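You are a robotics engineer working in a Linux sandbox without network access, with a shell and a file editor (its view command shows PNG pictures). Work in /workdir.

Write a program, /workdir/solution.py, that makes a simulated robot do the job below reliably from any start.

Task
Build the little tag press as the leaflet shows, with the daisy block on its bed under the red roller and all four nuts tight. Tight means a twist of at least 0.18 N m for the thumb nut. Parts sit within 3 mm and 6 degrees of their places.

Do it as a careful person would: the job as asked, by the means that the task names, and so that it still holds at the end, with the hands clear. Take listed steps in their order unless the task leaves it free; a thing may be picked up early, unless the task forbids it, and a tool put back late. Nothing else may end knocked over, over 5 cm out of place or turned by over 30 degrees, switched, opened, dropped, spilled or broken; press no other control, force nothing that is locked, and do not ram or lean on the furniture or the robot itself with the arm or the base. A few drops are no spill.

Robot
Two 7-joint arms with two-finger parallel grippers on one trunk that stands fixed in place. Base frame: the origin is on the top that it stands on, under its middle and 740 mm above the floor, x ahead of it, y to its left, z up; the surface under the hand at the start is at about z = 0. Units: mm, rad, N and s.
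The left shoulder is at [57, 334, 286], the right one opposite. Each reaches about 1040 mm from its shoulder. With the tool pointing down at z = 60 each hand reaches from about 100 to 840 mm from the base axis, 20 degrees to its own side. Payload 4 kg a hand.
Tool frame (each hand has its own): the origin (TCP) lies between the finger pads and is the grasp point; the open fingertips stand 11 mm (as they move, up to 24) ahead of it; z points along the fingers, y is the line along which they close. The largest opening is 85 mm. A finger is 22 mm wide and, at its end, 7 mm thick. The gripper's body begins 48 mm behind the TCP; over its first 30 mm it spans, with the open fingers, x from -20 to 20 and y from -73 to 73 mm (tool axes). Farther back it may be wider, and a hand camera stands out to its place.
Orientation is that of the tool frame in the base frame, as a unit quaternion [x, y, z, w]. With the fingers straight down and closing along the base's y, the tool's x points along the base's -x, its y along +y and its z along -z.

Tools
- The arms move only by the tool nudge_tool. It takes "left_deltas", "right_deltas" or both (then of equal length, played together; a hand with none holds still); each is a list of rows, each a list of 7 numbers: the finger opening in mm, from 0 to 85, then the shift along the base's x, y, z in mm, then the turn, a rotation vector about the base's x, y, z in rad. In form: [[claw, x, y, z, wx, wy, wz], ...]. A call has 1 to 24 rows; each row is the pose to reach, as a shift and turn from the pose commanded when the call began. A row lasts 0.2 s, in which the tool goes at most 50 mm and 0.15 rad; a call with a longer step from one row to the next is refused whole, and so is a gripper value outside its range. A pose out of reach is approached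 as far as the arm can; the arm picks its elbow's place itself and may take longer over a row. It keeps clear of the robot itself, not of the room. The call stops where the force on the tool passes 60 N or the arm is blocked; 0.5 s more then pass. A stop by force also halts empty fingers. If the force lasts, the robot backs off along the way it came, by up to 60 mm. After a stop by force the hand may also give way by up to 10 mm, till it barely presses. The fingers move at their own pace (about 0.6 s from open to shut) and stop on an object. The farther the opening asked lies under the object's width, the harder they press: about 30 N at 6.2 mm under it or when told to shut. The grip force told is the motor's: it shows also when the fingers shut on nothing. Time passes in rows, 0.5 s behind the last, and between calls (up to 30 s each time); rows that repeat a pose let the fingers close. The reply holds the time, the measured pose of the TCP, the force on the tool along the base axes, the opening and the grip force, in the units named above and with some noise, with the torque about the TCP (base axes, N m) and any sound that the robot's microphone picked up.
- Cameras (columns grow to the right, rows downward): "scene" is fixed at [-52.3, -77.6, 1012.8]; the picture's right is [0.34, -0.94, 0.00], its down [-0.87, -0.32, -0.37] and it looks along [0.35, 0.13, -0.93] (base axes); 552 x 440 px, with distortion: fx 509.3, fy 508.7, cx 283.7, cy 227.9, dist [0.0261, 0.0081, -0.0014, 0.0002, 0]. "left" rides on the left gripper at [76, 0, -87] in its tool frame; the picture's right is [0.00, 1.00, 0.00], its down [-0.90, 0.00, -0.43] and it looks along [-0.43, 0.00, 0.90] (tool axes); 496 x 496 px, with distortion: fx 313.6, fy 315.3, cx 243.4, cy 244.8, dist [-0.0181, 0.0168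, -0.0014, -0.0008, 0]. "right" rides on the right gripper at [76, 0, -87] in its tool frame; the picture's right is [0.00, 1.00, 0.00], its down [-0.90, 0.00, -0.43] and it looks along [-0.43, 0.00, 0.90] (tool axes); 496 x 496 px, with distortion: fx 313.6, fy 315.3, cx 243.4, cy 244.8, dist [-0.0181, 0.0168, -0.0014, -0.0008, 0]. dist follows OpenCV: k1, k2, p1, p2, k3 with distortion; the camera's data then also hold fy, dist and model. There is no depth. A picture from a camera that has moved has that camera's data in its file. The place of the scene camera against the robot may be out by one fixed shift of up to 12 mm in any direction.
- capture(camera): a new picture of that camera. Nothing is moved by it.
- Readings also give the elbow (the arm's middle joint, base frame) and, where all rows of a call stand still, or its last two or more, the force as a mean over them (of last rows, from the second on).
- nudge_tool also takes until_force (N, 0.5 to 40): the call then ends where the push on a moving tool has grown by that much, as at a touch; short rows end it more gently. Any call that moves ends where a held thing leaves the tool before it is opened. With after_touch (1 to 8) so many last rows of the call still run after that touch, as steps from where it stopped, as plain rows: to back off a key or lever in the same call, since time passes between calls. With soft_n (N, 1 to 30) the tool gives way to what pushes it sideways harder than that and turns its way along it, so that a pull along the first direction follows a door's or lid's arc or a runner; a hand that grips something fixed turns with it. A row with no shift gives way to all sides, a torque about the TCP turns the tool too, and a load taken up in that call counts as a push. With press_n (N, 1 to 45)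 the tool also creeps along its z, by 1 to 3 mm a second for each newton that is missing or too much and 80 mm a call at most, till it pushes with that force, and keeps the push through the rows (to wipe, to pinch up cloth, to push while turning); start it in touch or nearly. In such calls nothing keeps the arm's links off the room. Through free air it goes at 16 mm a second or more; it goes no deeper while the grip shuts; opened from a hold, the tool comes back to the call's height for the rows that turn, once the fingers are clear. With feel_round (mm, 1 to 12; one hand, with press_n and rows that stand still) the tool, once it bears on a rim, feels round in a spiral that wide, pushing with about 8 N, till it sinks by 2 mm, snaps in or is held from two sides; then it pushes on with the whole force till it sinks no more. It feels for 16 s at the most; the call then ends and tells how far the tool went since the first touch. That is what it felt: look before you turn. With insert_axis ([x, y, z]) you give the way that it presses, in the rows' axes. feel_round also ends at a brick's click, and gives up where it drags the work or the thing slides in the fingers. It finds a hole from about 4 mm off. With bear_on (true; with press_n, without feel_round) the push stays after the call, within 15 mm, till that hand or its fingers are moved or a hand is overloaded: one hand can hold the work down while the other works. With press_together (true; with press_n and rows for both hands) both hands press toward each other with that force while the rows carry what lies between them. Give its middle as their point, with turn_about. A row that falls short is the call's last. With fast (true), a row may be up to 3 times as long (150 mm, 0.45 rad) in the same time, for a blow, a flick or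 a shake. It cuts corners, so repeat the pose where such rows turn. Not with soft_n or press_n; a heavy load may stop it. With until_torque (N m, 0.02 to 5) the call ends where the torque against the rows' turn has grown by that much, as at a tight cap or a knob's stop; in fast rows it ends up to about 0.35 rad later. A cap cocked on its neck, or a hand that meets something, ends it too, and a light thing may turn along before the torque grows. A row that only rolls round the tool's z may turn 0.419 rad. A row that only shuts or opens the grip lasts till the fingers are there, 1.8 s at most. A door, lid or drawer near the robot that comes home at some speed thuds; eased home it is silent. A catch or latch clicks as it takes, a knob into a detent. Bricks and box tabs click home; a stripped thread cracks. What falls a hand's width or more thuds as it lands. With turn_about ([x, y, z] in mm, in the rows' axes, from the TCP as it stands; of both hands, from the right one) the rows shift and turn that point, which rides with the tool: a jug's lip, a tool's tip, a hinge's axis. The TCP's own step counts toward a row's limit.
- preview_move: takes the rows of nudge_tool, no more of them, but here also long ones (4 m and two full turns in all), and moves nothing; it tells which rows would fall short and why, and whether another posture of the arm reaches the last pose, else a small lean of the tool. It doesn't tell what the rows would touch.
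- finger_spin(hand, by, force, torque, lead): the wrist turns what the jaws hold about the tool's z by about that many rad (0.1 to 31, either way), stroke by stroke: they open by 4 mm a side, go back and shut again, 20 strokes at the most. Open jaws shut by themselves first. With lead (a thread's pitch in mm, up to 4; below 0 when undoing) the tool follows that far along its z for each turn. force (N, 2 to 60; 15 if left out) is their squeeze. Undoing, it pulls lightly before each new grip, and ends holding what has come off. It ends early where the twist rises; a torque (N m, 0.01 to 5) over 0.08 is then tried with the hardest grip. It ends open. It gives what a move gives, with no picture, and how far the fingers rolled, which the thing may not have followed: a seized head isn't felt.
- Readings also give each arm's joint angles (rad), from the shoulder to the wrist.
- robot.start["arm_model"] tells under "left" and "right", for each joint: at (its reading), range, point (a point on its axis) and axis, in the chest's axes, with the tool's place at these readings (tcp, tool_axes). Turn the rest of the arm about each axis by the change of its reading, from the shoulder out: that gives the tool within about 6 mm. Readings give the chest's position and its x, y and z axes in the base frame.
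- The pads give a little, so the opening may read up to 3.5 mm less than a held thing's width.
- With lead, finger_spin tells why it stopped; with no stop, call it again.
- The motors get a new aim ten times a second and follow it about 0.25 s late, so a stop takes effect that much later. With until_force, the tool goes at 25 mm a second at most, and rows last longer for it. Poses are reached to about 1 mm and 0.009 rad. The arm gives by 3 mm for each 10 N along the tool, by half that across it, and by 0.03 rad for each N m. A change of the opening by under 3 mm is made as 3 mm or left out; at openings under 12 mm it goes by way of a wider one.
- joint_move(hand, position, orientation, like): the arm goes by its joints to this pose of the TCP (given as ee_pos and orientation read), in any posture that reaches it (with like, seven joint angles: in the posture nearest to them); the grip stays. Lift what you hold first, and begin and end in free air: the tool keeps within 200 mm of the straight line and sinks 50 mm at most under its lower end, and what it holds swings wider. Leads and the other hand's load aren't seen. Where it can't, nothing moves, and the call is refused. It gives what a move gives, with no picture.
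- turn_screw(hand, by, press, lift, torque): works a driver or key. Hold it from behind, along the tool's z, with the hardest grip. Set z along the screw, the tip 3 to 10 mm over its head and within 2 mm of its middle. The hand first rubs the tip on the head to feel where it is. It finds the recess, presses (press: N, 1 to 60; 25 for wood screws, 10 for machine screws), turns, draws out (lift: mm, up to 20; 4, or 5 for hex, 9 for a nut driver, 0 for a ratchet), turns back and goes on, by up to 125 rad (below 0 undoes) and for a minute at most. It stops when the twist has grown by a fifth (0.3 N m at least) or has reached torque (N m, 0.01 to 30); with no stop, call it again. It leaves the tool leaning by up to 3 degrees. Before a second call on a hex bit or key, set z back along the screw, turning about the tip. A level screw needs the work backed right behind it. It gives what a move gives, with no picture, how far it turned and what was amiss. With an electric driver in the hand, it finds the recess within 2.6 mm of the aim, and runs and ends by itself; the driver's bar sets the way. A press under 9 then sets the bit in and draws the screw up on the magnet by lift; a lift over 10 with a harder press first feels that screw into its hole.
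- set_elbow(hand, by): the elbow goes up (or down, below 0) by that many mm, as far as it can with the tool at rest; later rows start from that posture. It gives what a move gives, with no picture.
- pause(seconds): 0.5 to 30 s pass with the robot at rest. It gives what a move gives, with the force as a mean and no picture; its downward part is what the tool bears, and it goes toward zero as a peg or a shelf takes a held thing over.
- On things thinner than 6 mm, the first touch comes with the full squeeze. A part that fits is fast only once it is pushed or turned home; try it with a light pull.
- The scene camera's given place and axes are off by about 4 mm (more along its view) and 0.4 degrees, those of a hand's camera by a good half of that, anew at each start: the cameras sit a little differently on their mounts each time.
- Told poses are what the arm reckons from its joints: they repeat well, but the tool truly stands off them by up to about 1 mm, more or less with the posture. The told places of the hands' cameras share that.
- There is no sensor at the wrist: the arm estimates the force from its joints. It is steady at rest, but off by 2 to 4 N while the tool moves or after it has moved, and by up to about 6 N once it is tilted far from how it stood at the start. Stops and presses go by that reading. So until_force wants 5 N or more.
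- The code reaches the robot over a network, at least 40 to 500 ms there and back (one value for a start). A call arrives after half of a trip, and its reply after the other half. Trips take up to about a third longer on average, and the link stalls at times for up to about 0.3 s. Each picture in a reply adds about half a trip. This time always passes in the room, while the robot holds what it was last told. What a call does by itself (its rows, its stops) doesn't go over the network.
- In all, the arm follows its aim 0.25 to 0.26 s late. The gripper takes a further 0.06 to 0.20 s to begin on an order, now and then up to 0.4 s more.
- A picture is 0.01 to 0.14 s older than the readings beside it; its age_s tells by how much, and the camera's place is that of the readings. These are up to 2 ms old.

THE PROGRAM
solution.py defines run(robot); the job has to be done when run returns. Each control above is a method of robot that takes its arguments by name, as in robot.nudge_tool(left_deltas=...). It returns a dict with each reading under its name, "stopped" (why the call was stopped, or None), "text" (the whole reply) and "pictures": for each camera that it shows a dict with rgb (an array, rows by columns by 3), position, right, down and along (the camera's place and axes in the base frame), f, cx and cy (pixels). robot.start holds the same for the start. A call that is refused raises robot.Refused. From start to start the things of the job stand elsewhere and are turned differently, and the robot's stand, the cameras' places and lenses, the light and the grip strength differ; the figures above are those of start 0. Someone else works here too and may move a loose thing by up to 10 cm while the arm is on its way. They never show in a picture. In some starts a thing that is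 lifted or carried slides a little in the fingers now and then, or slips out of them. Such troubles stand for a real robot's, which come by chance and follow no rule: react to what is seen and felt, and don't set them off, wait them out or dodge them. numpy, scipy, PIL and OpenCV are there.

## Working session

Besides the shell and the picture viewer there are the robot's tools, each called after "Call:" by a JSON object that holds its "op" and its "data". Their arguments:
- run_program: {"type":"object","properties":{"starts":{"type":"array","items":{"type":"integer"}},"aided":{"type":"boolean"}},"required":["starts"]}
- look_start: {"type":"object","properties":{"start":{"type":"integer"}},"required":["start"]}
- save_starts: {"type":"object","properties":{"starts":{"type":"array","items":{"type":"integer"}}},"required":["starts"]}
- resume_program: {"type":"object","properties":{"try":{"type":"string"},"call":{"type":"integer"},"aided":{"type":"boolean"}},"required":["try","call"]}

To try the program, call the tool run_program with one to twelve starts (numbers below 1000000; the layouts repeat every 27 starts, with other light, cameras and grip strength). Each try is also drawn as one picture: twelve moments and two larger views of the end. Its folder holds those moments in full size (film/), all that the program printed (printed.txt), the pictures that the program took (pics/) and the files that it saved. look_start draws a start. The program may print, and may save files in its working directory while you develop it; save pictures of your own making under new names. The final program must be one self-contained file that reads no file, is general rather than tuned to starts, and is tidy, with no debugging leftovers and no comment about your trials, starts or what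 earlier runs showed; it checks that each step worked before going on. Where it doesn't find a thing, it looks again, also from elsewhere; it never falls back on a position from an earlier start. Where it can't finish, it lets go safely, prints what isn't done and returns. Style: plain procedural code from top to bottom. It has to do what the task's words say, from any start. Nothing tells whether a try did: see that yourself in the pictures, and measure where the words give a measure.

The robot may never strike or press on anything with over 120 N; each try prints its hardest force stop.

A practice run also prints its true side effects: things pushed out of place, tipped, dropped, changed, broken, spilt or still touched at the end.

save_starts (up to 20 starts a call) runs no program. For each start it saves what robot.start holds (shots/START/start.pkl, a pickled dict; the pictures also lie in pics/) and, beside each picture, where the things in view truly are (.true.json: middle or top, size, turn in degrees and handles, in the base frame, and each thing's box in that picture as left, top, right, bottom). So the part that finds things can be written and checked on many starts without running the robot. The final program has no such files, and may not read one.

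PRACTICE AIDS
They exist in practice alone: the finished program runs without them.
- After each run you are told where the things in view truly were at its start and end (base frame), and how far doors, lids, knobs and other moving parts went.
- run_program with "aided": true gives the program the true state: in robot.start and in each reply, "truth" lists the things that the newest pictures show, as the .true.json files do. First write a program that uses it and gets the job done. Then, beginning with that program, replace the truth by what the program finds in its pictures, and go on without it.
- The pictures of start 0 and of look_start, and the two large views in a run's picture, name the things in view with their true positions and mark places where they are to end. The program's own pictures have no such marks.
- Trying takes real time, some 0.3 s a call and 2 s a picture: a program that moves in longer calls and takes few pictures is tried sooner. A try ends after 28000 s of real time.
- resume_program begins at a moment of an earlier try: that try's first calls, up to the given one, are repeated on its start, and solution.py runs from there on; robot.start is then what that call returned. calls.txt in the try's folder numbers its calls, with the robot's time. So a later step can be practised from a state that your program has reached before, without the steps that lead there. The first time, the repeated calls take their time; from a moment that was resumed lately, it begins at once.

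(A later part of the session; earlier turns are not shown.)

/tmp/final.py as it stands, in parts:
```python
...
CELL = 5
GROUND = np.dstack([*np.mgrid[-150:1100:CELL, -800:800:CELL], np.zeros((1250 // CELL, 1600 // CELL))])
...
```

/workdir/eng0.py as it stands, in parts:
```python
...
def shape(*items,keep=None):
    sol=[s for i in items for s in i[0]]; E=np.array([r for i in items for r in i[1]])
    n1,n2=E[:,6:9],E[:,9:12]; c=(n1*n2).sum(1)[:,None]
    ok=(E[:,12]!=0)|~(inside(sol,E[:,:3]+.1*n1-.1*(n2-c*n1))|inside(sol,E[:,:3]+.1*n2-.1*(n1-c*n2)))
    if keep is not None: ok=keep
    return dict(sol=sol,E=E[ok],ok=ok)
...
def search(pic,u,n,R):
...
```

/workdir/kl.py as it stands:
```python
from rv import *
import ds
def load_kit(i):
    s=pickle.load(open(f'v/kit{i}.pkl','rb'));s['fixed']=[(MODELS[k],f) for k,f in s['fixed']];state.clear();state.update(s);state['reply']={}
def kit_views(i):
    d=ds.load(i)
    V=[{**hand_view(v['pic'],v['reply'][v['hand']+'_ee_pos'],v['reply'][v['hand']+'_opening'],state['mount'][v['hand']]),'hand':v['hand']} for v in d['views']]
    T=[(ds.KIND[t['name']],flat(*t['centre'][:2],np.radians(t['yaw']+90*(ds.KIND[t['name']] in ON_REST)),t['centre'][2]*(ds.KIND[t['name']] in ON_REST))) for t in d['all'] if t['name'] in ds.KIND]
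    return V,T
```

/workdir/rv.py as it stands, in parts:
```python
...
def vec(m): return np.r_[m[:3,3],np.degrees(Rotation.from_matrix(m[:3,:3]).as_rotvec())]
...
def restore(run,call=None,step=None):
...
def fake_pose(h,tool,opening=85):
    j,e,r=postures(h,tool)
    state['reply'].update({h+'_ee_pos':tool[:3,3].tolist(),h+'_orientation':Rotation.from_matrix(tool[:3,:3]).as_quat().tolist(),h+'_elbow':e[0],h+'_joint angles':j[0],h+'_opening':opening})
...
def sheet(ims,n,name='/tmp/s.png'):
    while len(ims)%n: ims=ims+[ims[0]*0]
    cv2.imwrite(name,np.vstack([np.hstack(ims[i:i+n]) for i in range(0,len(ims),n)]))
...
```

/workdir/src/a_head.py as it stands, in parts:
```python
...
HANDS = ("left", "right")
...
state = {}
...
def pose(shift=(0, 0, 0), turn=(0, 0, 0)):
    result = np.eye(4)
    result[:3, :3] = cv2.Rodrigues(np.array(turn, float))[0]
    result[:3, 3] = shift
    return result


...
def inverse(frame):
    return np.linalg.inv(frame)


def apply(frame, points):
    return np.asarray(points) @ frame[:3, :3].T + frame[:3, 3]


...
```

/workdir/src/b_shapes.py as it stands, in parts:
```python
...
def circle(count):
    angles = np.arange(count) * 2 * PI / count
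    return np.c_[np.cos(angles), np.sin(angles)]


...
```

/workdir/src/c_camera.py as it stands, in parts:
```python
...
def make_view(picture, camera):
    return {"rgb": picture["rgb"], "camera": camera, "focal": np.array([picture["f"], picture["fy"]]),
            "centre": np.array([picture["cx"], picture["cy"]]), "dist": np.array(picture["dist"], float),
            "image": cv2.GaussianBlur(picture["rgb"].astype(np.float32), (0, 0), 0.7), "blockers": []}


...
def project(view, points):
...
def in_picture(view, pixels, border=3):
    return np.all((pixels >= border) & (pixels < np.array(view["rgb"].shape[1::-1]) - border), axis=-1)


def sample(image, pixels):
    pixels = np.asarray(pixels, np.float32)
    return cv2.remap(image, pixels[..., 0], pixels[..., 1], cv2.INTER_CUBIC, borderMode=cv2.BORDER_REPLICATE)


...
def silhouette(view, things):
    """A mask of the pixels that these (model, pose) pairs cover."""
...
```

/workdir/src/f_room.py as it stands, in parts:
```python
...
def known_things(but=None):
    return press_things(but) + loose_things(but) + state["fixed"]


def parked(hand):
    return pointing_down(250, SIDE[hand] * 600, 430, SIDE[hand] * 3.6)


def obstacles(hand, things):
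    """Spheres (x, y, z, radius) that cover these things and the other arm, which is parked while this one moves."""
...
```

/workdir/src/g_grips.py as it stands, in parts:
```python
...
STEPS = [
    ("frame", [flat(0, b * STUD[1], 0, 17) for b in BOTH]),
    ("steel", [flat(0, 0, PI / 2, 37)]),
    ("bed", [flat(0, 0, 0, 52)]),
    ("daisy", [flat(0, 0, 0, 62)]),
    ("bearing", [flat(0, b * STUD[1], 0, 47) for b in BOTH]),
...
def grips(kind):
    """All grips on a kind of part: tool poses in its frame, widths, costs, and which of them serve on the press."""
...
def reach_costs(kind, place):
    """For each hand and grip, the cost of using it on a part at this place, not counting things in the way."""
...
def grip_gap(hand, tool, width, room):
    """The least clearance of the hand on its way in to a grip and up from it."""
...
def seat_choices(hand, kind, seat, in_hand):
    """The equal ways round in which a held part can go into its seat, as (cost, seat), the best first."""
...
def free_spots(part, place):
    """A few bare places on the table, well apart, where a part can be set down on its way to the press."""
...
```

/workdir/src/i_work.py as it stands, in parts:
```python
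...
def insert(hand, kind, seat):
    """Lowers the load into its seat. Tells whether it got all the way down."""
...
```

```bash
cd /workdir && grep -h SOUND runs/015_*/log.txt | cut -c12-100 | sort | uniq -c; for s in 0 1 3 4 6 9 12 15 20 22 23 25; do echo -n "$s: $(grep -h gripped runs/015_start$s/log.txt | awk '{s+=$5;n++} END {printf "%.1f", s/n}') "; done; echo; cat > lg.py <<'EOF'
"""compact log view: python lg.py RUN first_call last_call [regex to drop]"""
import sys,re
run,a,b=sys.argv[1],int(sys.argv[2]),int(sys.argv[3]);drop=sys.argv[4] if len(sys.argv)>4 else 'zzzz'
for l in open(f'runs/{run}/log.txt'):
    m=re.match(r'\s*(\d+)\s+(\d+) (.*)',l)
    if not m: print(l.rstrip()[:200]);continue
    if a<=int(m[1])<=b and not re.search(drop,m[3]):
        t=re.sub(r'-?\d+\.\d*',lambda x:(f'{float(x[0]):.2f}'.rstrip('0').rstrip('.') if abs(float(x[0]))<1 else f'{float(x[0]):.1f}'.removesuffix('.0')),m[3])
        t=re.sub(r'\s+',' ',t).replace('[ ','[').replace(' ]',']').replace("{'stopped': ",'').replace('np.float64','')
        print(m[1],t[:230])
EOF
python lg.py 015_start0 23 243 'TRUTH|^way|^press|^hover|gripped'
```

```text
0: 29.9 1: 22.9 3: 32.7 4: 42.7 6: 29.9 9: 32.7 12: 25.6 15: 35.6 20: 29.6 22: 26.8 23: 25.7 25: 42.8 
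23 mount left [[77.3, -0.28, -86.1], [77.3, -0.29, -86.1], [77.3, -0.32, -86.1]]
23 mount right [[75.9, -0.52, -85.6], [75.9, -0.53, -85.6], [75.9, -0.5, -85.6]]
23 found frame [(0.71, [350, 307, 156]), (0.65, [135, -74, 34])]
23 found rubber [(0.57, [273, 495, 1])]
23 found steel [(0.52, [274, 426, 0])]
23 found bed [(0.67, [346, -181, 97])]
23 found daisy [(0.5, [567, -201, 84]), (0.2, [264, 460, 2])]
23 found bearing [(0.72, [428, -102, 117]), (0.67, [199, 91, 24])]
23 found nut [(0.74, [241, -204, 0]), (0.72, [241, -84, 0]), (0.67, [153, -300, -0]), (0.66, [148, -2, 0])]
23 found pressure [(0.54, [267, -300, 25]), (0.54, [187, 170, 156])]
23 found bar [(0.71, [257, 293, 86]), (0.61, [140, -208, 72])]
23 ######## step 1 frame cpu 40
23 == plan frame left 0.11 [135.2 -73.8 -0 -0 -0 34.3] [0 0 89.7 127.3 -127.3 0] False
26 confirm frame [-1.1 1.2 -0.01 0 0 0.69] 0.82 0.87
27 at grip [-0.71 0.32 0.41 0.36 0.2 -0.13] [-3 0.5 -2.8]
30 load frame [0.21 0.13 0.04 0.35 -0.24 0.38] 0.79 [-1.1 -0.1 1.5 -0.02 0.51 -0.17] 0.83 
32 elbow up 146.3 [-175 -77.1 142.1] [0.09 -0.3 -0.1 -0.03 0.11 -0.11] 2.5
34 load frame [-0.18 -0.07 0.03 0.07 0.06 -0.22] 0.73 [-1 -0.01 1.5 -0.01 0.56 -0.07] 0.82 
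38 load frame [-0.07 0 0.03 0.02 0.08 0.06] 0.73 [-1 0.01 1.5 -0.03 0.48 -0.06] 0.8 
40 load frame [-0.02 -0.01 0.03 -0.05 -0.01 -0.02] 0.72 [-1 0.02 1.5 0.01 0.55 -0.04] 0.79 
42 load frame [-0 0.02 0.03 0.05 -0.01 -0] 0.75 [-1 0 1.5 -0.03 0.49 -0.09] 0.8 
46 move ends 'stopped in row 8 (left hand): the force on the tool changed by as much as w', 'stopped in row 8 (left hand)': "the force on the tool changed by as much as was asked; the commanded pose now lies on the row's line, as far
46 down [0.1 0.44 0.13 0.1 -0.13 0.09] [-1.2 0 -2.9]
51 in seat frame [0.43 0.89 -1.4 0.19 -0.15 0.21] 0.89
51 ######## step 2 frame cpu 44
51 == plan frame left 3.5 [350.5 307 -0 -0 -0 156.4] [0 0 89.7 127.3 -127.3 0] False
55 confirm frame [0.64 -0.39 -0.01 0 0 0.32] 0.83 0.85
56 at grip [0.14 0.21 -0.19 0.03 0.16 -0.25] [-0.6 0.3 -1.8]
59 load frame [0.03 -0.1 0.03 -0.24 -0.55 0.05] 0.72 [-0.89 -0.03 1.4 -0.09 0.38 0.07] 0.76 
61 load frame [-0.06 0.1 0.04 0.04 0.03 0.23] 0.75 [-1.1 -0.03 1.5 -0.05 0.47 -0.03] 0.86 
63 load frame [-0.04 0.01 0.04 0.01 0.02 0.05] 0.77 [-1.1 -0.05 1.5 -0.06 0.47 -0.07] 0.86 
65 load frame [-0.03 0 0.04 0.01 0 0.02] 0.77 [-1 -0.04 1.4 -0.06 0.45 -0.07] 0.86 
69 move ends 'stopped in row 4 (left hand): the force on the tool changed by as much as w', 'stopped in row 4 (left hand)': "the force on the tool changed by as much as was asked; the commanded pose now lies on the row's line, as far
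69 down [-0.51 -0.46 7 -0.14 0.16 0.07] [-1.1 -0.8 -3.5]
72 load frame [-1.1 -0.02 -0 0.12 0.4 -0.1] 0.51 [0.13 0 8.4 0.03 -0.3 -0.15] 0.84 SLID
73 put away
75 load frame [0.09 0.04 0 0.03 -0.05 0.08] 0.81 [-0 -0 0 -0 -0 0] 0.81 
77 set down [-0.37 -0.3 -1.2 -0.13 0.24 0.09]
80 == plan frame left 0.76 [230 20 0 0 0 120] [0 0 89.7 127.3 -127.3 0] False
82 confirm frame [0.17 -1.2 -0.01 0 -0 0.16] 0.87 0.83
83 at grip [-0.3 -0.35 0.01 -0.03 0.11 0.22] [-0.6 1.1 -1.3]
86 load frame [0.19 0.07 0.04 0.04 -0.37 0.41] 0.77 [-1.1 -0.04 1.5 -0.05 0.49 -0.15] 0.85 
90 load frame [-0.08 -0.14 0.03 -0.08 0.16 -0.3] 0.7 [-1 0.05 1.5 0.06 0.62 -0.03] 0.81 
92 load frame [-0.02 -0.04 0.03 -0.02 0.08 -0.03] 0.72 [-0.95 0.06 1.4 0.06 0.56 -0.02] 0.78 
94 load frame [-0.03 0.01 0.02 0.01 -0.08 -0.07] 0.72 [-0.69 0.05 1.1 0.05 0.39 0.03] 0.79 
98 move ends 'stopped in row 9 (left hand): the force on the tool changed by as much as w', 'stopped in row 9 (left hand)': "the force on the tool changed by as much as was asked; the commanded pose now lies on the row's line, as far
98 down [0.15 -0.58 0.37 -0.26 0 0.14] [-3.1 -0.7 -3.7]
103 in seat frame [0.25 0.53 -0.84 0.32 -0.16 -0.13] 0.87
103 ######## step 3 steel cpu 50
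103 == plan steel left 43.5 [274.1 426.2 21 0 -0 0.44] [6.2 0 17 177.3 0 -31.3] [490 480 14.7 0 0 0]
106 confirm steel [-0.29 1.7 -0 0 -0 0.01] 0.86 0.67
107 at grip [0.04 -0.07 0.13 0.04 0.04 0.01] [-1.4 -0.1 -0.9]
110 load steel [-0.05 -0.04 -0.01 0.01 0.48 -0.09] 0.87 [0.2 -0 -0.36 0 0.11 0.02] 0.86 
112 load steel [-0.05 -0.01 -0.01 0 -0.05 -0.03] 0.71 [0.31 0 -0.45 0 0.18 0.01] 0.7 
114 move ends 'stopped in row 7 (left hand): the force on the tool changed by as much as w', 'stopped in row 7 (left hand)': "the force on the tool changed by as much as was asked; the commanded pose now lies on the row's line, as far
114 set down [0.12 0.47 0.52 -0.18 -0.29 0.15]
117 == plan steel left 0.34 [490 480 14.7 0 0 0] [0 0 16.1 180 0 0] False
119 confirm steel [-0.24 0.51 -0 -0 -0 -0.13] 0.73 0.65
120 at grip [0.86 -0.51 0.04 0 0.23 0.24] [-1.6 0.6 -3.1]
123 load steel [-0.82 0.24 -0 -0.09 -0.23 0.54] 0.43 [0.04 -0.25 -0.56 0.08 0.7 -0.36] 0.63 
125 load steel [-0.19 -0.34 -0.02 0.13 0.37 -0.47] 0.68 [0.36 0.05 -1 -0.03 0.72 0.02] 0.82 
127 load steel [-0.07 -0.01 -0.02 0.01 0.02 -0.01] 0.69 [0.39 0.05 -0.91 -0.02 0.59 0.04] 0.82 
129 load steel [0.02 0.08 -0.02 -0.03 -0.03 0.02] 0.7 [0.43 -0.01 -0.99 0 0.65 0.03] 0.84 
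133 move ends 'stopped in row 9 (left hand): the force on the tool changed by as much as w', 'stopped in row 9 (left hand)': "the force on the tool changed by as much as was asked; the commanded pose now lies on the row's line, as far
133 down [0.41 -0.11 0.36 -0.25 0.05 -0.17] [-2.1 0.7 -4.4]
138 in seat steel [0.47 -0.13 0.04 0 0.3 0.34] 0.66
138 ######## step 4 bed cpu 58
138 == plan bed left 0.3 [346.3 -180.7 -0 0 0 97.3] [0 0 29.8 127.3 -127.3 0] False
140 confirm bed [-0.01 1.2 -0.02 -0 -0 -0.02] 0.93 0.75
141 at grip [0.06 0.13 0.75 -0.01 0.23 -0.02] [0.9 0.1 -1]
144 load bed [0.07 -0.03 0.05 0.05 0.28 0.08] 0.77 [-0.29 0.05 0.61 -0.02 -0.3 -0.02] 0.87 
146 load bed [-0.11 0.01 0.05 -0.01 0.09 0.07] 0.76 [-0.25 0 0.58 -0.03 -0.38 -0.05] 0.84 
148 load bed [-0.05 -0.02 0.04 0 0.03 -0] 0.76 [-0.25 0.01 0.54 -0.05 -0.3 -0.06] 0.83 
150 load bed [-0.01 0 0.04 -0.01 -0.02 -0.03] 0.78 [-0.22 -0 0.49 -0.05 -0.29 -0.03] 0.84 
153 move ends 'stopped in row 5 (left hand): the force on the tool changed by as much as w', 'stopped in row 5 (left hand)': "the force on the tool changed by as much as was asked; the commanded pose now lies on the row's line, as far
153 down [0.51 0.06 -0.19 -0.14 -0.01 0.07] [-3.1 -1.3 -2.9]
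158 in seat bed [0.2 0.06 -0.54 -0.26 0.17 0.18] 0.93
158 ######## step 5 daisy cpu 60
158 == plan daisy right 1.5 [567 -201.1 -0 0 -0 83.8] [0 0 26.4 127.3 -127.3 0] False
161 confirm daisy [1.1 0.4 -0 -0 0 0.04] 0.89 0.65
162 at grip [0.21 -0.09 -0.09 -0.11 0.01 -0.04] [-0.8 0 2.2]
163 bad grip 0
165 == plan daisy right 0.26 [566.7 -199.9 -0 -0 -0 83.8] [0 0 26.4 127.3 127.3 0] False
167 elbow up 95.8 [-50 110 91.8] [0.01 0.1 -0.2 0 0 0.08] 2.2
169 confirm daisy [23.9 -22.8 -0 0 0 0.9] 0.23 -0.04
176 hunt daisy 0 [(0.54, [622, -181, 17, 124, -131, -0]), (0.52, [623, -181, -0, -0, -0, 87]), (0.2, [604, -180, 19, -68, 72, -72])]
181 close [(0.46, [624, -181, -0, 0, -0, 87]), (0.36, [623, -182, 17, 123, -131, 0]), (0.13, [606, -185, 19, -68, 71, -71])]
181 == plan daisy right 0.34 [624.4 -180.7 -0 0 -0 86.6] [0 0 26.4 127.3 127.3 0] False
184 confirm daisy [-0.41 1.1 -0 0 0 0.21] 0.92 0.64
185 at grip [-0.06 -0.03 -0.39 -0.12 -0.11 -0.29] [0.6 -0.3 1.5]
188 load daisy [-0.12 -0.01 0.01 0.02 0.34 0.09] 0.86 [-0.35 -0.01 0.61 -0.04 -0.27 -0.07] 0.88 
190 load daisy [2 0.02 0 -0 -0.5 -0.09] 0.46 [-2.3 -0.01 4 0.07 0.61 0.02] 0.89 SLID
192 load daisy [-0.1 0.01 0 -0 0.02 -0.11] 0.87 [-0.17 -0.01 0.33 -0.01 -0.16 -0.01] 0.88 
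194 load daisy [-0.01 0 0 0.01 0.01 0.02] 0.86 [-0.23 -0.01 0.45 -0.01 -0.25 -0.01] 0.87 
197 move ends 'stopped in row 5 (right hand): the force on the tool changed by as much as ', 'stopped in row 5 (right hand)': "the force on the tool changed by as much as was asked; the commanded pose now lies on the row's line, as fa
197 down [-0.1 -0.17 -0.06 -0.04 0.41 0.11] [-1.1 0.4 1.8]
202 in seat daisy [-0.05 -0.07 0.49 0.04 0.12 0.01] 0.83
202 ######## step 6 bearing cpu 76
202 == plan bearing right 0 [428.4 -102.4 0 -0 -0 117] [0 0 59.5 180 0 0] False
204 confirm bearing [1.5 1.3 -0 -0 0 -0.63] 0.9 0.87
205 at grip [-0.37 0.65 -0.06 0.11 -0.47 0.05] [-1.3 -0.1 2]
208 load bearing [-0.07 -0.05 0 0.02 -0.64 0.22] 0.8 [-0.54 0.02 1.1 0 0.12 -0.02] 0.86 
210 load bearing [0.04 0.11 0.01 -0.02 0.16 -0.57] 0.75 [-0.76 -0.09 1.4 -0.05 0.3 0.37] 0.82 
212 load bearing [0.01 0.01 0 0.04 0.01 -0.02] 0.75 [-0.72 -0.03 1.4 -0.11 0.18 0.07] 0.81 
214 load bearing [0.02 0.01 0 0.04 -0.04 0.02] 0.73 [-0.73 -0.03 1.5 -0.12 0.15 0.05] 0.81 
218 move ends 'stopped in row 9 (right hand): the force on the tool changed by as much as ', 'stopped in row 9 (right hand)': "the force on the tool changed by as much as was asked; the commanded pose now lies on the row's line, as fa
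218 down [0.53 0.85 0.08 0.17 0.22 -0.12] [0.1 -0.1 1.2]
223 in seat bearing [0.54 -0.41 1.3 -0.99 1.2 -0.69] 0.9
223 ######## step 7 bearing cpu 78
223 == plan bearing right 0 [199.4 90.5 -0 -0 0 23.8] [0 0 59.5 0 180 0] False
225 confirm bearing [-1.8 1.5 -0 -0 -0 -1.5] 0.9 0.89
226 at grip [-0.57 0.58 -0.26 -0.13 0.09 -0.04] [0.9 0.5 0.9]
229 load bearing [-0.46 -0.23 0 -0.8 -0.17 0.04] 0.8 [-0.47 0.02 0.8 0.01 0.3 -0.04] 0.84 
231 load bearing [0.03 -0.07 0.01 -0.22 -0.13 -0.08] 0.74 [-0.85 -0.02 1.5 0.01 0.31 0.12] 0.83 
233 load bearing [0.04 -0.07 0 -0.11 0 0.23] 0.77 [-0.67 -0.01 1.1 -0.03 0.27 -0.07] 0.85 
235 load bearing [-0.03 -0.01 0.01 -0.05 0.04 -0.1] 0.79 [-0.62 0.02 1.1 -0.01 0.23 -0.11] 0.85 
239 move ends 'stopped in row 9 (right hand): the force on the tool changed by as much as ', 'stopped in row 9 (right hand)': "the force on the tool changed by as much as was asked; the commanded pose now lies on the row's line, as fa
239 down [-0.36 -0.32 0.09 -0.05 -0.17 -0.14] [-0.5 0.6 1.3]
```

```bash
cd /workdir && sed -i "s/print(m\[1\],t\[:230\])/print(m[1],m[2] if 'SLIP' in t or '==' in t else '',re.sub(r\"'stopped in row \\\\d+ \\\\(\\\\w+ hand\\\\): (.{32}).*\",r'\\\\1',t)[:200])/" lg.py && for s in 1 3 9 12 15 20 23; do echo "=== $s"; python lg.py 015_start$s 0 9999 | grep -v "found\|^[0-9]*  press\|mount" | grep -B3 -A6 "SLIPPED" | grep "SLIPPED\|TRUTH\|hunt\|close\| way\|load" | awk '/SLIPPED/{n=0} {print}' | cut -c1-170; done
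```

```text
=== 1
123 285 SLIPPED [115.6 203.9 29.6] the held thing left the tool; th
125  way left 7 184
127  way left 8 184
129  hunt bed 0 [(0.59, [117, 202, -0, -0, -0, -4]), (0.16, [-108, 426, 14, -167, 66, 0]), (0.16, [18, 370, 14, 148, -103, 0])]
129  way left 33 430
131  way right 53 430.3
134  way right 29 118.5
=== 3
176 389 SLIPPED [264.6 -172.3 30.1] the held thing left the tool; th
178  way left 4 197.9
180   TRUTH bearing (203, -174, 11) 64 [30, 22, 50]
180  way left 11 198.2
182  hunt bearing 0 [(0.75, [227, -186, 11, -80, -49, 49]), (0.65, [181, -163, 11, -55, 88, -88]), (0.27, [200, -170, 50, 95, -153, 0])]
182  way left 6 183.7
184  way left 29 140
=== 9
167  load bearing [0.03 -0.12 0.01 0.04 -0.88 0.12] 0.82 [-0.74 -0.06 1.3 0.05 0.16 0.22] 0.82 
167  way left 14 228
168 368 SLIPPED [317.3 -216.8 84.4] the held thing left the tool; th
170  way left 3 206
172   TRUTH bearing (214, -194, 11) 92 [30, 22, 50]
172  way left 11 197.1
174  hunt bearing 0 [(0.67, [240, -194, 11, -68, -71, 71]), (0.56, [189, -195, 11, -70, 68, -68]), (0.24, [224, -204, 50, -2, 180, 0])]
174  way left 9 184
176  way left 14 140
=== 12
52  load frame [0.18 0.11 0.03 0.03 -0.56 0.24] 0.7 [-1.3 -0.13 1.8 -0.08 0.52 -0.05] 0.85 
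52  way right 26 252.3
53 179 SLIPPED [403 -462.2 71.8] the held thing left the tool; th
55  way right 4 211.6
57   TRUTH frame (414, -616, 11) 173 [74, 28, 100]
57  way right 11 197.1
59  hunt frame 0 [(0.65, [417, -566, 14, -4, -129, 121]), (0.09, [447, -549, 37, 70, 69, -70])]
59  way right 6 183.6
61  way right 11 140
172  load bed [0.07 -0.09 0.04 -0.28 -0.69 -0.12] 0.53 [-0.51 0.03 0.95 0.21 0.65 0.09] 0.86 
172  way right 14 206
174  load bed [0.39 -0.02 0.02 0.07 -1.1 -0.06] 0.73 [-0.6 0.03 0.85 0.12 1.3 0.04] 0.87 
175 472 SLIPPED [284 -88.3 79.7] the held thing left the tool; th
177  way right 3 197.9
179   TRUTH bed (286, -90, 59) 87 [160, 56, 14]
179  way right 11 197.9
181  hunt bed 0 []
181  way right 11 272
183  way right 8 272
=== 15
75  load frame [0.92 -0.1 0.01 -0.11 -0.64 0.04] 0.83 [-0.3 -0.02 0.83 -0.04 0.17 -0.03] 0.88 
75  way left 31 184
76 205 SLIPPED [901.6 260.3 93.7] the held thing left the tool; th
78  way left 30 223.7
83   TRUTH frame (867, 325, 37) 121 [74, 28, 100]
85  hunt frame 0 [(0.59, [893, 281, 37, -92, 52, 92]), (0.48, [841, 367, 37, 46, 81, -46])]
85  way left 20 182.8
90  close [(0.64, [893, 282, 37, -91, 52, 91]), (0.41, [842, 368, 37, 46, 81, -46])]
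90  way left 40 430
=== 20
30 125 SLIPPED [293.1 -181.8 34.4] the held thing left the tool; th
32  way left 3 206
34   TRUTH frame (314, -180, 50) -3 [74, 28, 100]
34  way left 11 197
36  hunt frame 0 [(0.63, [314, -182, -0, 0, 0, -3]), (0.31, [281, -177, 37, 1, 90, -1]), (0.23, [376, -176, 37, 127, 1, -127])]
36  way left 8 184
71 199 SLIPPED [314.8 -181.7 34.6] the held thing left the tool; th
73  way left 3 206
75   TRUTH frame (333, -180, 50) -5 [74, 28, 100]
75  way left 11 198
77  hunt frame 0 [(0.6, [333, -181, -0, 0, 0, -5]), (0.21, [299, -180, 37, -0, 90, 0])]
77  way left 7 183.1
79  way left 26 121.6
207  load bearing [-0.19 -0.03 0 -0.14 -0.52 0.23] 0.75 [-0.95 0.08 1.5 0.06 0.43 0.03] 0.84 
207  way right 14 228
208 450 SLIPPED [231 74.1 120] the held thing left the tool; th
210  way right 4 230.1
212   TRUTH bearing (241, 112, 11) -55 [30, 22, 50]
212  way right 14 197.3
215  hunt bearing 0 [(0.71, [221, 98, 11, -82, 43, -43]), (0.61, [262, 127, 11, -49, -94, 94]), (0.22, [250, 115, 50, -165, 72, 0])]
215  way right 6 184
217  way right 11 140
=== 23
118  load daisy [-0.27 -0.02 0 0.02 1.1 0.1] 0.81 [-0.19 -0.01 0.19 -0 0.12 -0.06] 0.81 
118  way right 22 189.9
119 293 SLIPPED [390.4 9 134.2] the held thing left the tool; th
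121  way right 4 210.6
123   TRUTH daisy (386, -86, 9) -91 [50, 38, 18]
123  way right 11 198.2
125  hunt daisy 0 [(0.74, [386, -86, 17, 126, -128, -0]), (0.57, [387, -86, 0, 0, 0, 89])]
125  way right 6 183.9
127  way right 11 140
407  load nut [-0.26 -0.03 0.01 -0.01 0.53 0] 0.97 [-0.8 -0 1.4 -0.08 -0.28 0] 0.99 
407  way left 15 206
408 839 SLIPPED [229.3 2.7 77.7] the held thing left the tool; th
410  way left 3 197.9
412   TRUTH nut (187, -35, 8) 146 [26, 26, 15]
412  way left 11 197.9
414  hunt nut 0 [(0.72, [187, -35, -0, 0, 0, -0]), (0.44, [185, -35, 15, 0, -180, -0])]
414  way left 6 183
416  way left 11 122.2
423 867 SLIPPED [186.8 -35.2 30.3] the held thing left the tool; th
425  way left 5 197.9
427   TRUTH nut (193, -38, 8) 144 [26, 26, 15]
427  way left 11 198.1
429  hunt nut 0 [(0.72, [193, -39, -0, -0, 0, 0]), (0.44, [193, -37, 15, -0, 180, 0])]
429  way left 6 182.2
431  way left 11 122.8
```

```bash
cd /workdir && export OMP_NUM_THREADS=1 OPENBLAS_NUM_THREADS=1 && python lg.py 015_start20 215 400 'TRUTH|^press|^hover|gripped' ; cat > /tmp/np2.py <<'EOF'
import sys;sys.path.insert(0,'/workdir')
from rv import *
def why(kind,place,part):
    poses,widths,_,serves=grips(kind);c=reach_costs(kind,place)
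    for r,h in enumerate(HANDS):
        room=obstacles(h,known_things(part));ks=np.flatnonzero(np.isfinite(c[r]))
        gaps=np.array([grip_gap(h,place@poses[k],widths[k],room) for k in ks])
        print(h,'reachable',len(ks),'clear',(gaps>0.3).sum(), 'seat grips',[round(g,1) for k,g in zip(ks,gaps) if serves[k]], 'best',np.sort(gaps)[::-1][:5].round(1))
restore('015_start6',step=4)
for h in HANDS: fake_pose(h,parked(h))
p=[p for p in state['parts'] if p['kind']=='bed'][0];why('bed',p['pose'],p)
seat=STEPS[2][1][0];poses,widths,_,serves=grips('bed')
print([[ [round(c,1) for c,_ in seat_choices(h,'bed',seat,inverse(poses[k]))] for k in np.flatnonzero(serves)] for h in HANDS], vec(state['press']))
print(free_spots(p,p['pose']))
restore('015_start15',step=2)
for h in HANDS: fake_pose(h,parked(h))
p=[p for p in state['parts'] if p['kind']=='frame' and p['seat'] is None][0];p['pose']=pose((893,282,37),np.radians((-91,52,91)))
print(p['pose'].round(2));why('frame',p['pose'],p);print(vec(state['fixed'][0][1]))
EOF
python /tmp/np2.py
```

```text
215  hunt bearing 0 [(0.71, [221, 98, 11, -82, 43, -43]), (0.61, [262, 127, 11, -49, -94, 94]), (0.22, [250, 115, 50, -165, 72, 0])]
215  way right 6 184
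217  way right 11 140
219  close [(0.77, [221, 97, 11, -83, 43, -43]), (0.56, [262, 127, 11, -49, -94, 94])]
219 470 == plan bearing left 1.5 [248.6 -232.9 -0 0 -0 139.7] [0 0 59.5 180 0 0] False
219  way right 45 430
221  way left 56 429.7
225  confirm bearing [0.62 -0.77 -0 -0 0 0.22] 0.9 0.86
226  at grip [0.32 -0.19 -0.36 -0.28 0.23 -0.15] [-0.7 -0.7 -0.5]
229  load bearing [-0.52 -0.04 0.01 -0.19 -0.18 0.18] 0.78 [-0.94 0.05 1.6 0.01 0.35 0.02] 0.85 
229  way left 32 228
234  load bearing [-0.06 -0.12 0 0.09 0.09 0.03] 0.79 [-0.67 0.04 1.1 0.02 0.3 -0.01] 0.85 
236  load bearing [-0.03 -0.01 0 0 0.02 0.1] 0.82 [-0.36 0.02 0.61 -0 0.17 -0.03] 0.85 
238  load bearing [-0 -0 0 -0.01 0.01 -0.03] 0.82 [-0.44 0.03 0.75 0.01 0.2 -0.05] 0.86 
242  move ends the force on the tool changed by
242  down [-0.24 0.1 -0.12 0.2 0.03 0.12] [-0.3 -1.3 -0.9]
247  in seat bearing [0.16 -0.17 0.13 -0.12 0.65 0.39] 0.89
247  ######## step 7 bearing cpu 94
247 526 == plan bearing right 102 [221.5 96.9 11 -82.5 42.5 -42.5] [0 -23.6 23.8 -61.9 61.9 73.7] [431.9 -312.6 11 -80.9 -46.7 46.7]
247  way left 32 430
248  way right 44 430
252  confirm bearing [-0.47 0 -0.89 -0 0.04 -0] 0.95 0.94
253  at grip [-0.58 0.22 -0.34 0.13 0.15 0.07] [1.1 1.7 2.5]
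256  load bearing [-0.14 0.1 0.01 0.14 0.27 -0.01] 0.94 [-0.45 -0.06 0.88 -0.14 -0.16 -0.05] 0.97 
256  way right 30 96
260  load bearing [0.05 -0.04 0.01 -0.05 -0.06 0.03] 0.95 [-0.53 -0.01 1 0.02 -0.23 0.03] 0.98 
262  set down [0.79 -0.22 -0.15 0.18 -0.31 -0.02]
265 571 == plan bearing left 48.1 [431.9 -312.6 11 -80.9 -46.7 46.7] [0 -14.8 42.9 -100.8 100.8 41.8] [230 220 0 0 0 90]
265  way right 17 430
266  way left 59 429.7
269  confirm bearing [0.49 -0 -0.79 -0 -0.16 -0] 0.87 0.95
270  at grip [-0.74 0.21 -0.67 0.13 0.24 -0.32] [-0.8 -0.9 -3.2]
273  load bearing [-0.54 -0.01 -0 -0.03 -0.02 -0.12] 0.94 [-0.06 0 0.09 0 0.12 0] 0.95 
273  way left 31 206
275  elbow up 73 [-36.1 -81 60.2] [0.2 0.2 -0.4 -0 -0 0] 1.6
277  load bearing [0.08 -0.01 0.01 0.06 0.01 0.05] 0.93 [-0.51 0.03 0.62 -0 0.49 -0.05] 0.86 
278  move ends the force on the tool changed by
278  set down [0.19 -0.35 9.2 0.3 -0.21 0.34]
279  put away
281  elbow up 56.8 [-19.1 -69.1 46.1] [-0.21 -0.3 0.21 0 0 -0] 1.5
282  load bearing [-0.03 -0 0.01 0.03 -0.04 0.03] 0.94 [-0.56 0.04 0.72 -0.01 0.44 -0.03] 0.84 
283  move ends the force on the tool changed by
283  set down [0.02 0.3 9.2 -0.07 0.09 0.17]
284  way left 10 96
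286  elbow up 80.5 [1 -62.3 49.7] [-0.06 0.01 -0.37 -0.03 0.1 0.01] 1.5
287  load bearing [0.06 0.05 0.01 0 -0.19 -0.03] 0.96 [-0.59 0.03 0.77 -0.05 0.44 -0] 0.92 
288  move ends the force on the tool changed by
288  set down [-0.49 0.58 9.3 0.12 0.19 0.12]
289  way left 38 118
291  elbow up 61.4 [-4.9 -54 37.8] [0.1 -0.03 -0.1 -0 -0 0] 1.3
294  move ends None, 'left hand out of reach, approached as far as the arm can': 'row 10 (row 10: joint 5, 7 at its end (1 is at the shoulder); short by 10 mm and 0.1 rad)'} [-29.6 2 -32.5 -0.33 0.45 14.3]
294  by the joints
294  way left 15 410
295  move ends None, 'left hand out of reach, approached as far as the arm can': 'row 2 (row 2: joint 5, 7 at its end (1 is at the shoulder); short by 10 mm and 0.02 rad)'} [-97.8 13.4 269.8 -9.8 -35.2 0.1
295  way left 18 140.2
297  load bearing [-0.12 -0.02 0 -0.05 0.08 -0.08] 0.96 [-0.39 0.02 0.53 0.03 0.36 -0.01] 0.96 
298  move ends the force on the tool changed by
298  set down [0 0.33 9.3 -0.09 0.02 -0.03]
299  way left 29 430
303  elbow up 86 [-0.1 -74.9 44.7] [0.09 0.27 -0 0 -0 -0.14] 1.4
303  end
left reachable 2 clear 0 seat grips [] best [-3.8 -3.8]
right reachable 90 clear 86 seat grips [np.float64(30.0), np.float64(30.0)] best [30. 30. 30. 30. 30.]
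[[[np.float64(0.0), np.float64(0.4)], [np.float64(0.0), np.float64(0.4)]], [[], []]] [ 235.22348882 -222.56737949    0.            0.            0.          155.2016415 ]
[array([ 310., -480.]), array([ 390., -560.]), array([ 530., -260.]), array([ 530., -520.]), array([ 590., -360.]), array([ 210., -420.]), array([ 430., -660.]), array([ 810., -300.])]
[[  0.    -0.86  -0.51 893.  ]
 [  0.    -0.51   0.86 282.  ]
 [ -1.    -0.     0.    37.  ]
 [  0.     0.     0.     1.  ]]
left reachable 30 clear 0 seat grips [] best [-26.6 -26.6 -30.7 -30.7 -33.1]
right reachable 0 clear 0 seat grips [] best []
[512.27140822 -10.60880207  -0.00000414  -0.00001523   0.00000631 -83.65202546]
```

View /workdir/runs/015_start15/film.png

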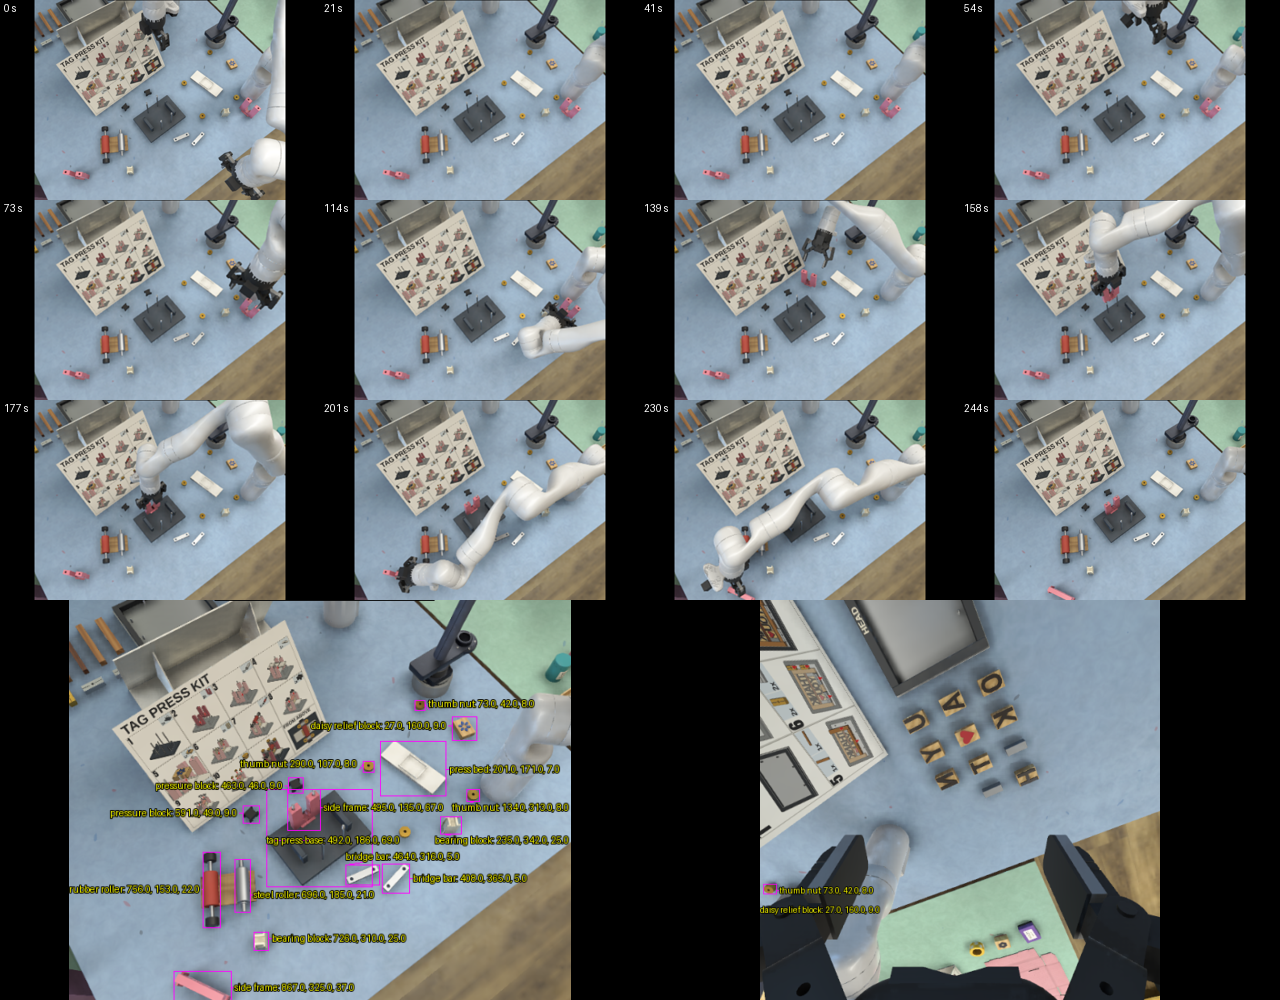

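```bash
cd /workdir && export OMP_NUM_THREADS=1 && cat > /tmp/room.py <<'EOF'
import sys;sys.path.insert(0,'/workdir')
from kl import *
ims=[]
for i in (15,0,25,12):
    load_kit(i);V,T=kit_views(i)
    xs,ys=np.mgrid[1300:-500:-4,900:-900:-4];P=np.dstack([xs,ys,0*xs]).astype(float)
    acc=np.zeros(P.shape,np.float32);best=np.full(P.shape[:2],1e9)
    for v in V:
        px=project(v,P);ok=in_picture(v,px)&((P-v['camera'][:3,3])@v['camera'][:3,2]>50)
        ok&=sample(silhouette(v,v['blockers']).astype(np.float32),px)<0.1
        d=np.linalg.norm(P-v['camera'][:3,3],axis=2);ok&=d<best
        acc[ok]=sample(v['rgb'].astype(np.float32),px)[ok];best[ok]=d[ok]
    im=np.uint8(acc.clip(0,255))[:,:,::-1].copy()
    f=lambda p:(int((900-p[1])/4),int((1300-p[0])/4))
    L=state['fixed'][0][1];cv2.line(im,f(apply(L,(0,-210,0))),f(apply(L,(0,210,0))),(0,0,255),2);cv2.circle(im,f((0,0)),5,(0,255,0),-1)
    cv2.putText(im,str(i),(4,16),0,0.6,(0,0,255),2);ims.append(im)
    c=cv2.findNonZero(np.uint8(state['table']))[:,0,::-1]*CELL+GROUND[0,0,:2];loc=apply(inverse(L),np.c_[c,0*c[:,0]])
    print(i,vec(L).round(),loc.min(0).round(),loc.max(0).round())
sheet(ims,2)
EOF
python /tmp/room.py; grep -n "91\|move ends\|hunt" runs/014_start20/log.txt | tail -8 | cut -c1-220
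```

```text
15 [519. -12.   0.   0.   0. -85.] [-591. -723.   -0.] [788. 580.   0.]
0 [486. 137.   0.   0.   0.   2.] [-621. -657.   -0.] [627. 590.   0.]
25 [396.  -8.   0.  -0.   0.  43.] [-560. -630.   -0.] [948. 615.   0.]
12 [ 459. -110.    0.   -0.    0.    0.] [-540. -587.   -0.] [638. 617.   0.]
82:  82    274 elbow [ 3.06  2.25 -0.92] [-0.07  0.3  -0.91  1.74  0.26  1.22 -2.48]
89:  90    290 hunt frame 3 [(0.19, [382.0, 617.0, 37.0, -127.0, 0.0, 127.0]), (0.19, [283.0, 618.0, 37.0, 0.0, 90.0, -0.0]), (0.18, [655.0, 617.0, 37.0, -127.0, 0.0, 127.0])]
91:  91    309 elbow [-68.2  124.85 -88.6 ] [-1.48  0.87 -1.28  1.81  0.91  1.2  -0.09]
98:  97    319 move ends None {'stopped': None, "left joints allow a turn about the tool's z of": [3.491, -5.061], 'stops so far': '3, the hardest at 80 N'} [10.29 -1.86 -0.79 -0.2   1.32  1.77]
101:  98    322 move ends None {'stopped': None, "left joints allow a turn about the tool's z of": [2.967, -3.84], 'stops so far': '3, the hardest at 80 N'} [-9.93  2.4  -2.3  -0.02 -1.03 -1.62]
103:  99    324 move ends stopped in row 10 (left hand): the force on the tool passed its limit at 89 N (the readings are from after the stop); the commanded pose is now the measured one {'stopped': 'stopped in row 10 (l
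107: 102    331 move ends stopped in row 8 (left hand): the force on the tool passed its limit at 91 N (the readings are from after the stop); the commanded pose is now the measured one {'stopped': 'stopped in row 8 (lef
109: 103    332 move ends stopped in row 5 (left hand): the force on the tool passed its limit at 66 N (the readings are from after the stop); the commanded pose is now the measured one {'stopped': 'stopped in row 5 (lef
```

View /tmp/s.png

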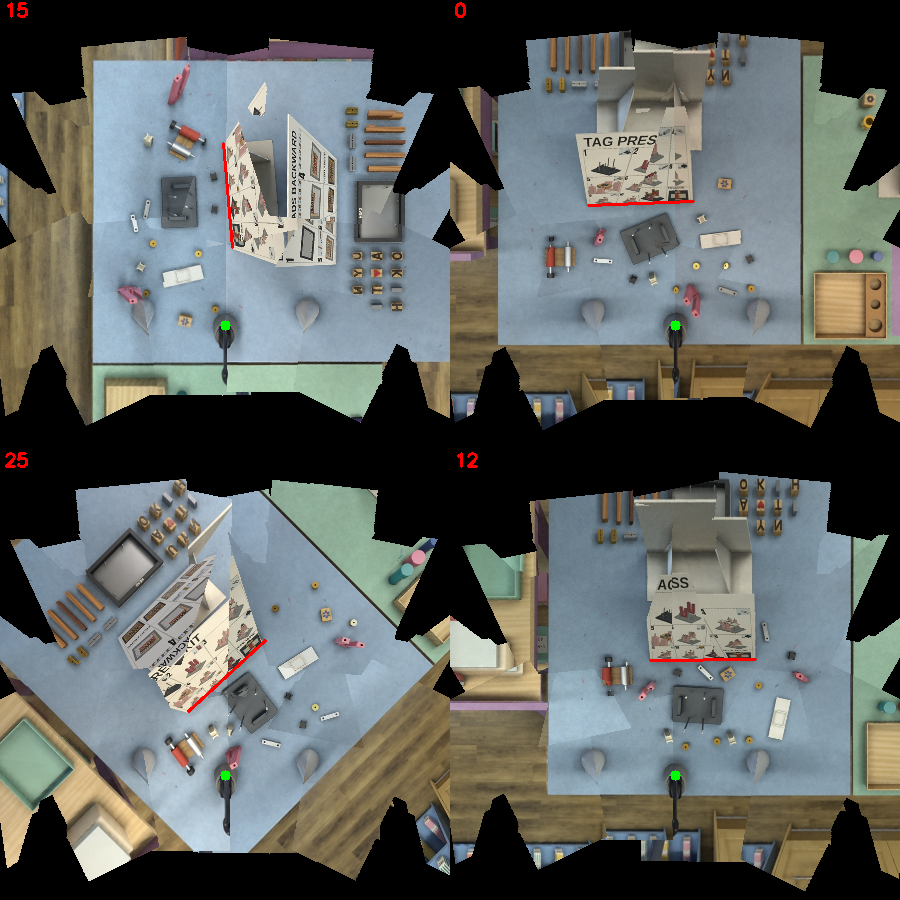

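```bash
cd /workdir && export OMP_NUM_THREADS=1 && python rv.py 015_start20 269z 273z 277z 282z 287z 297z; sed -n '276,280p' runs/015_start20/calls.txt | cut -c1-600; grep -n "^ 278" runs/015_start20/log.txt | cut -c1-900
```

```text
276 603.4 s nudge_tool
277 603.5 s capture
278 605.1 s nudge_tool
279 606.5 s nudge_tool
280 607.5 s nudge_tool
245: 278    605 move ends {'stopped': 'stopped in row 4 (left hand): the force on the tool changed by as much as w', 'stopped in row 4 (left hand)': "the force on the tool changed by as much as was asked; the commanded pose now lies on the row's line, as far along as the tool got"} [-1.78 -0.13 -2.57 -0.1  -0.3  -0.39]
246: 278    605 set down [ 0.19 -0.35  9.15  0.3  -0.21  0.34]
```

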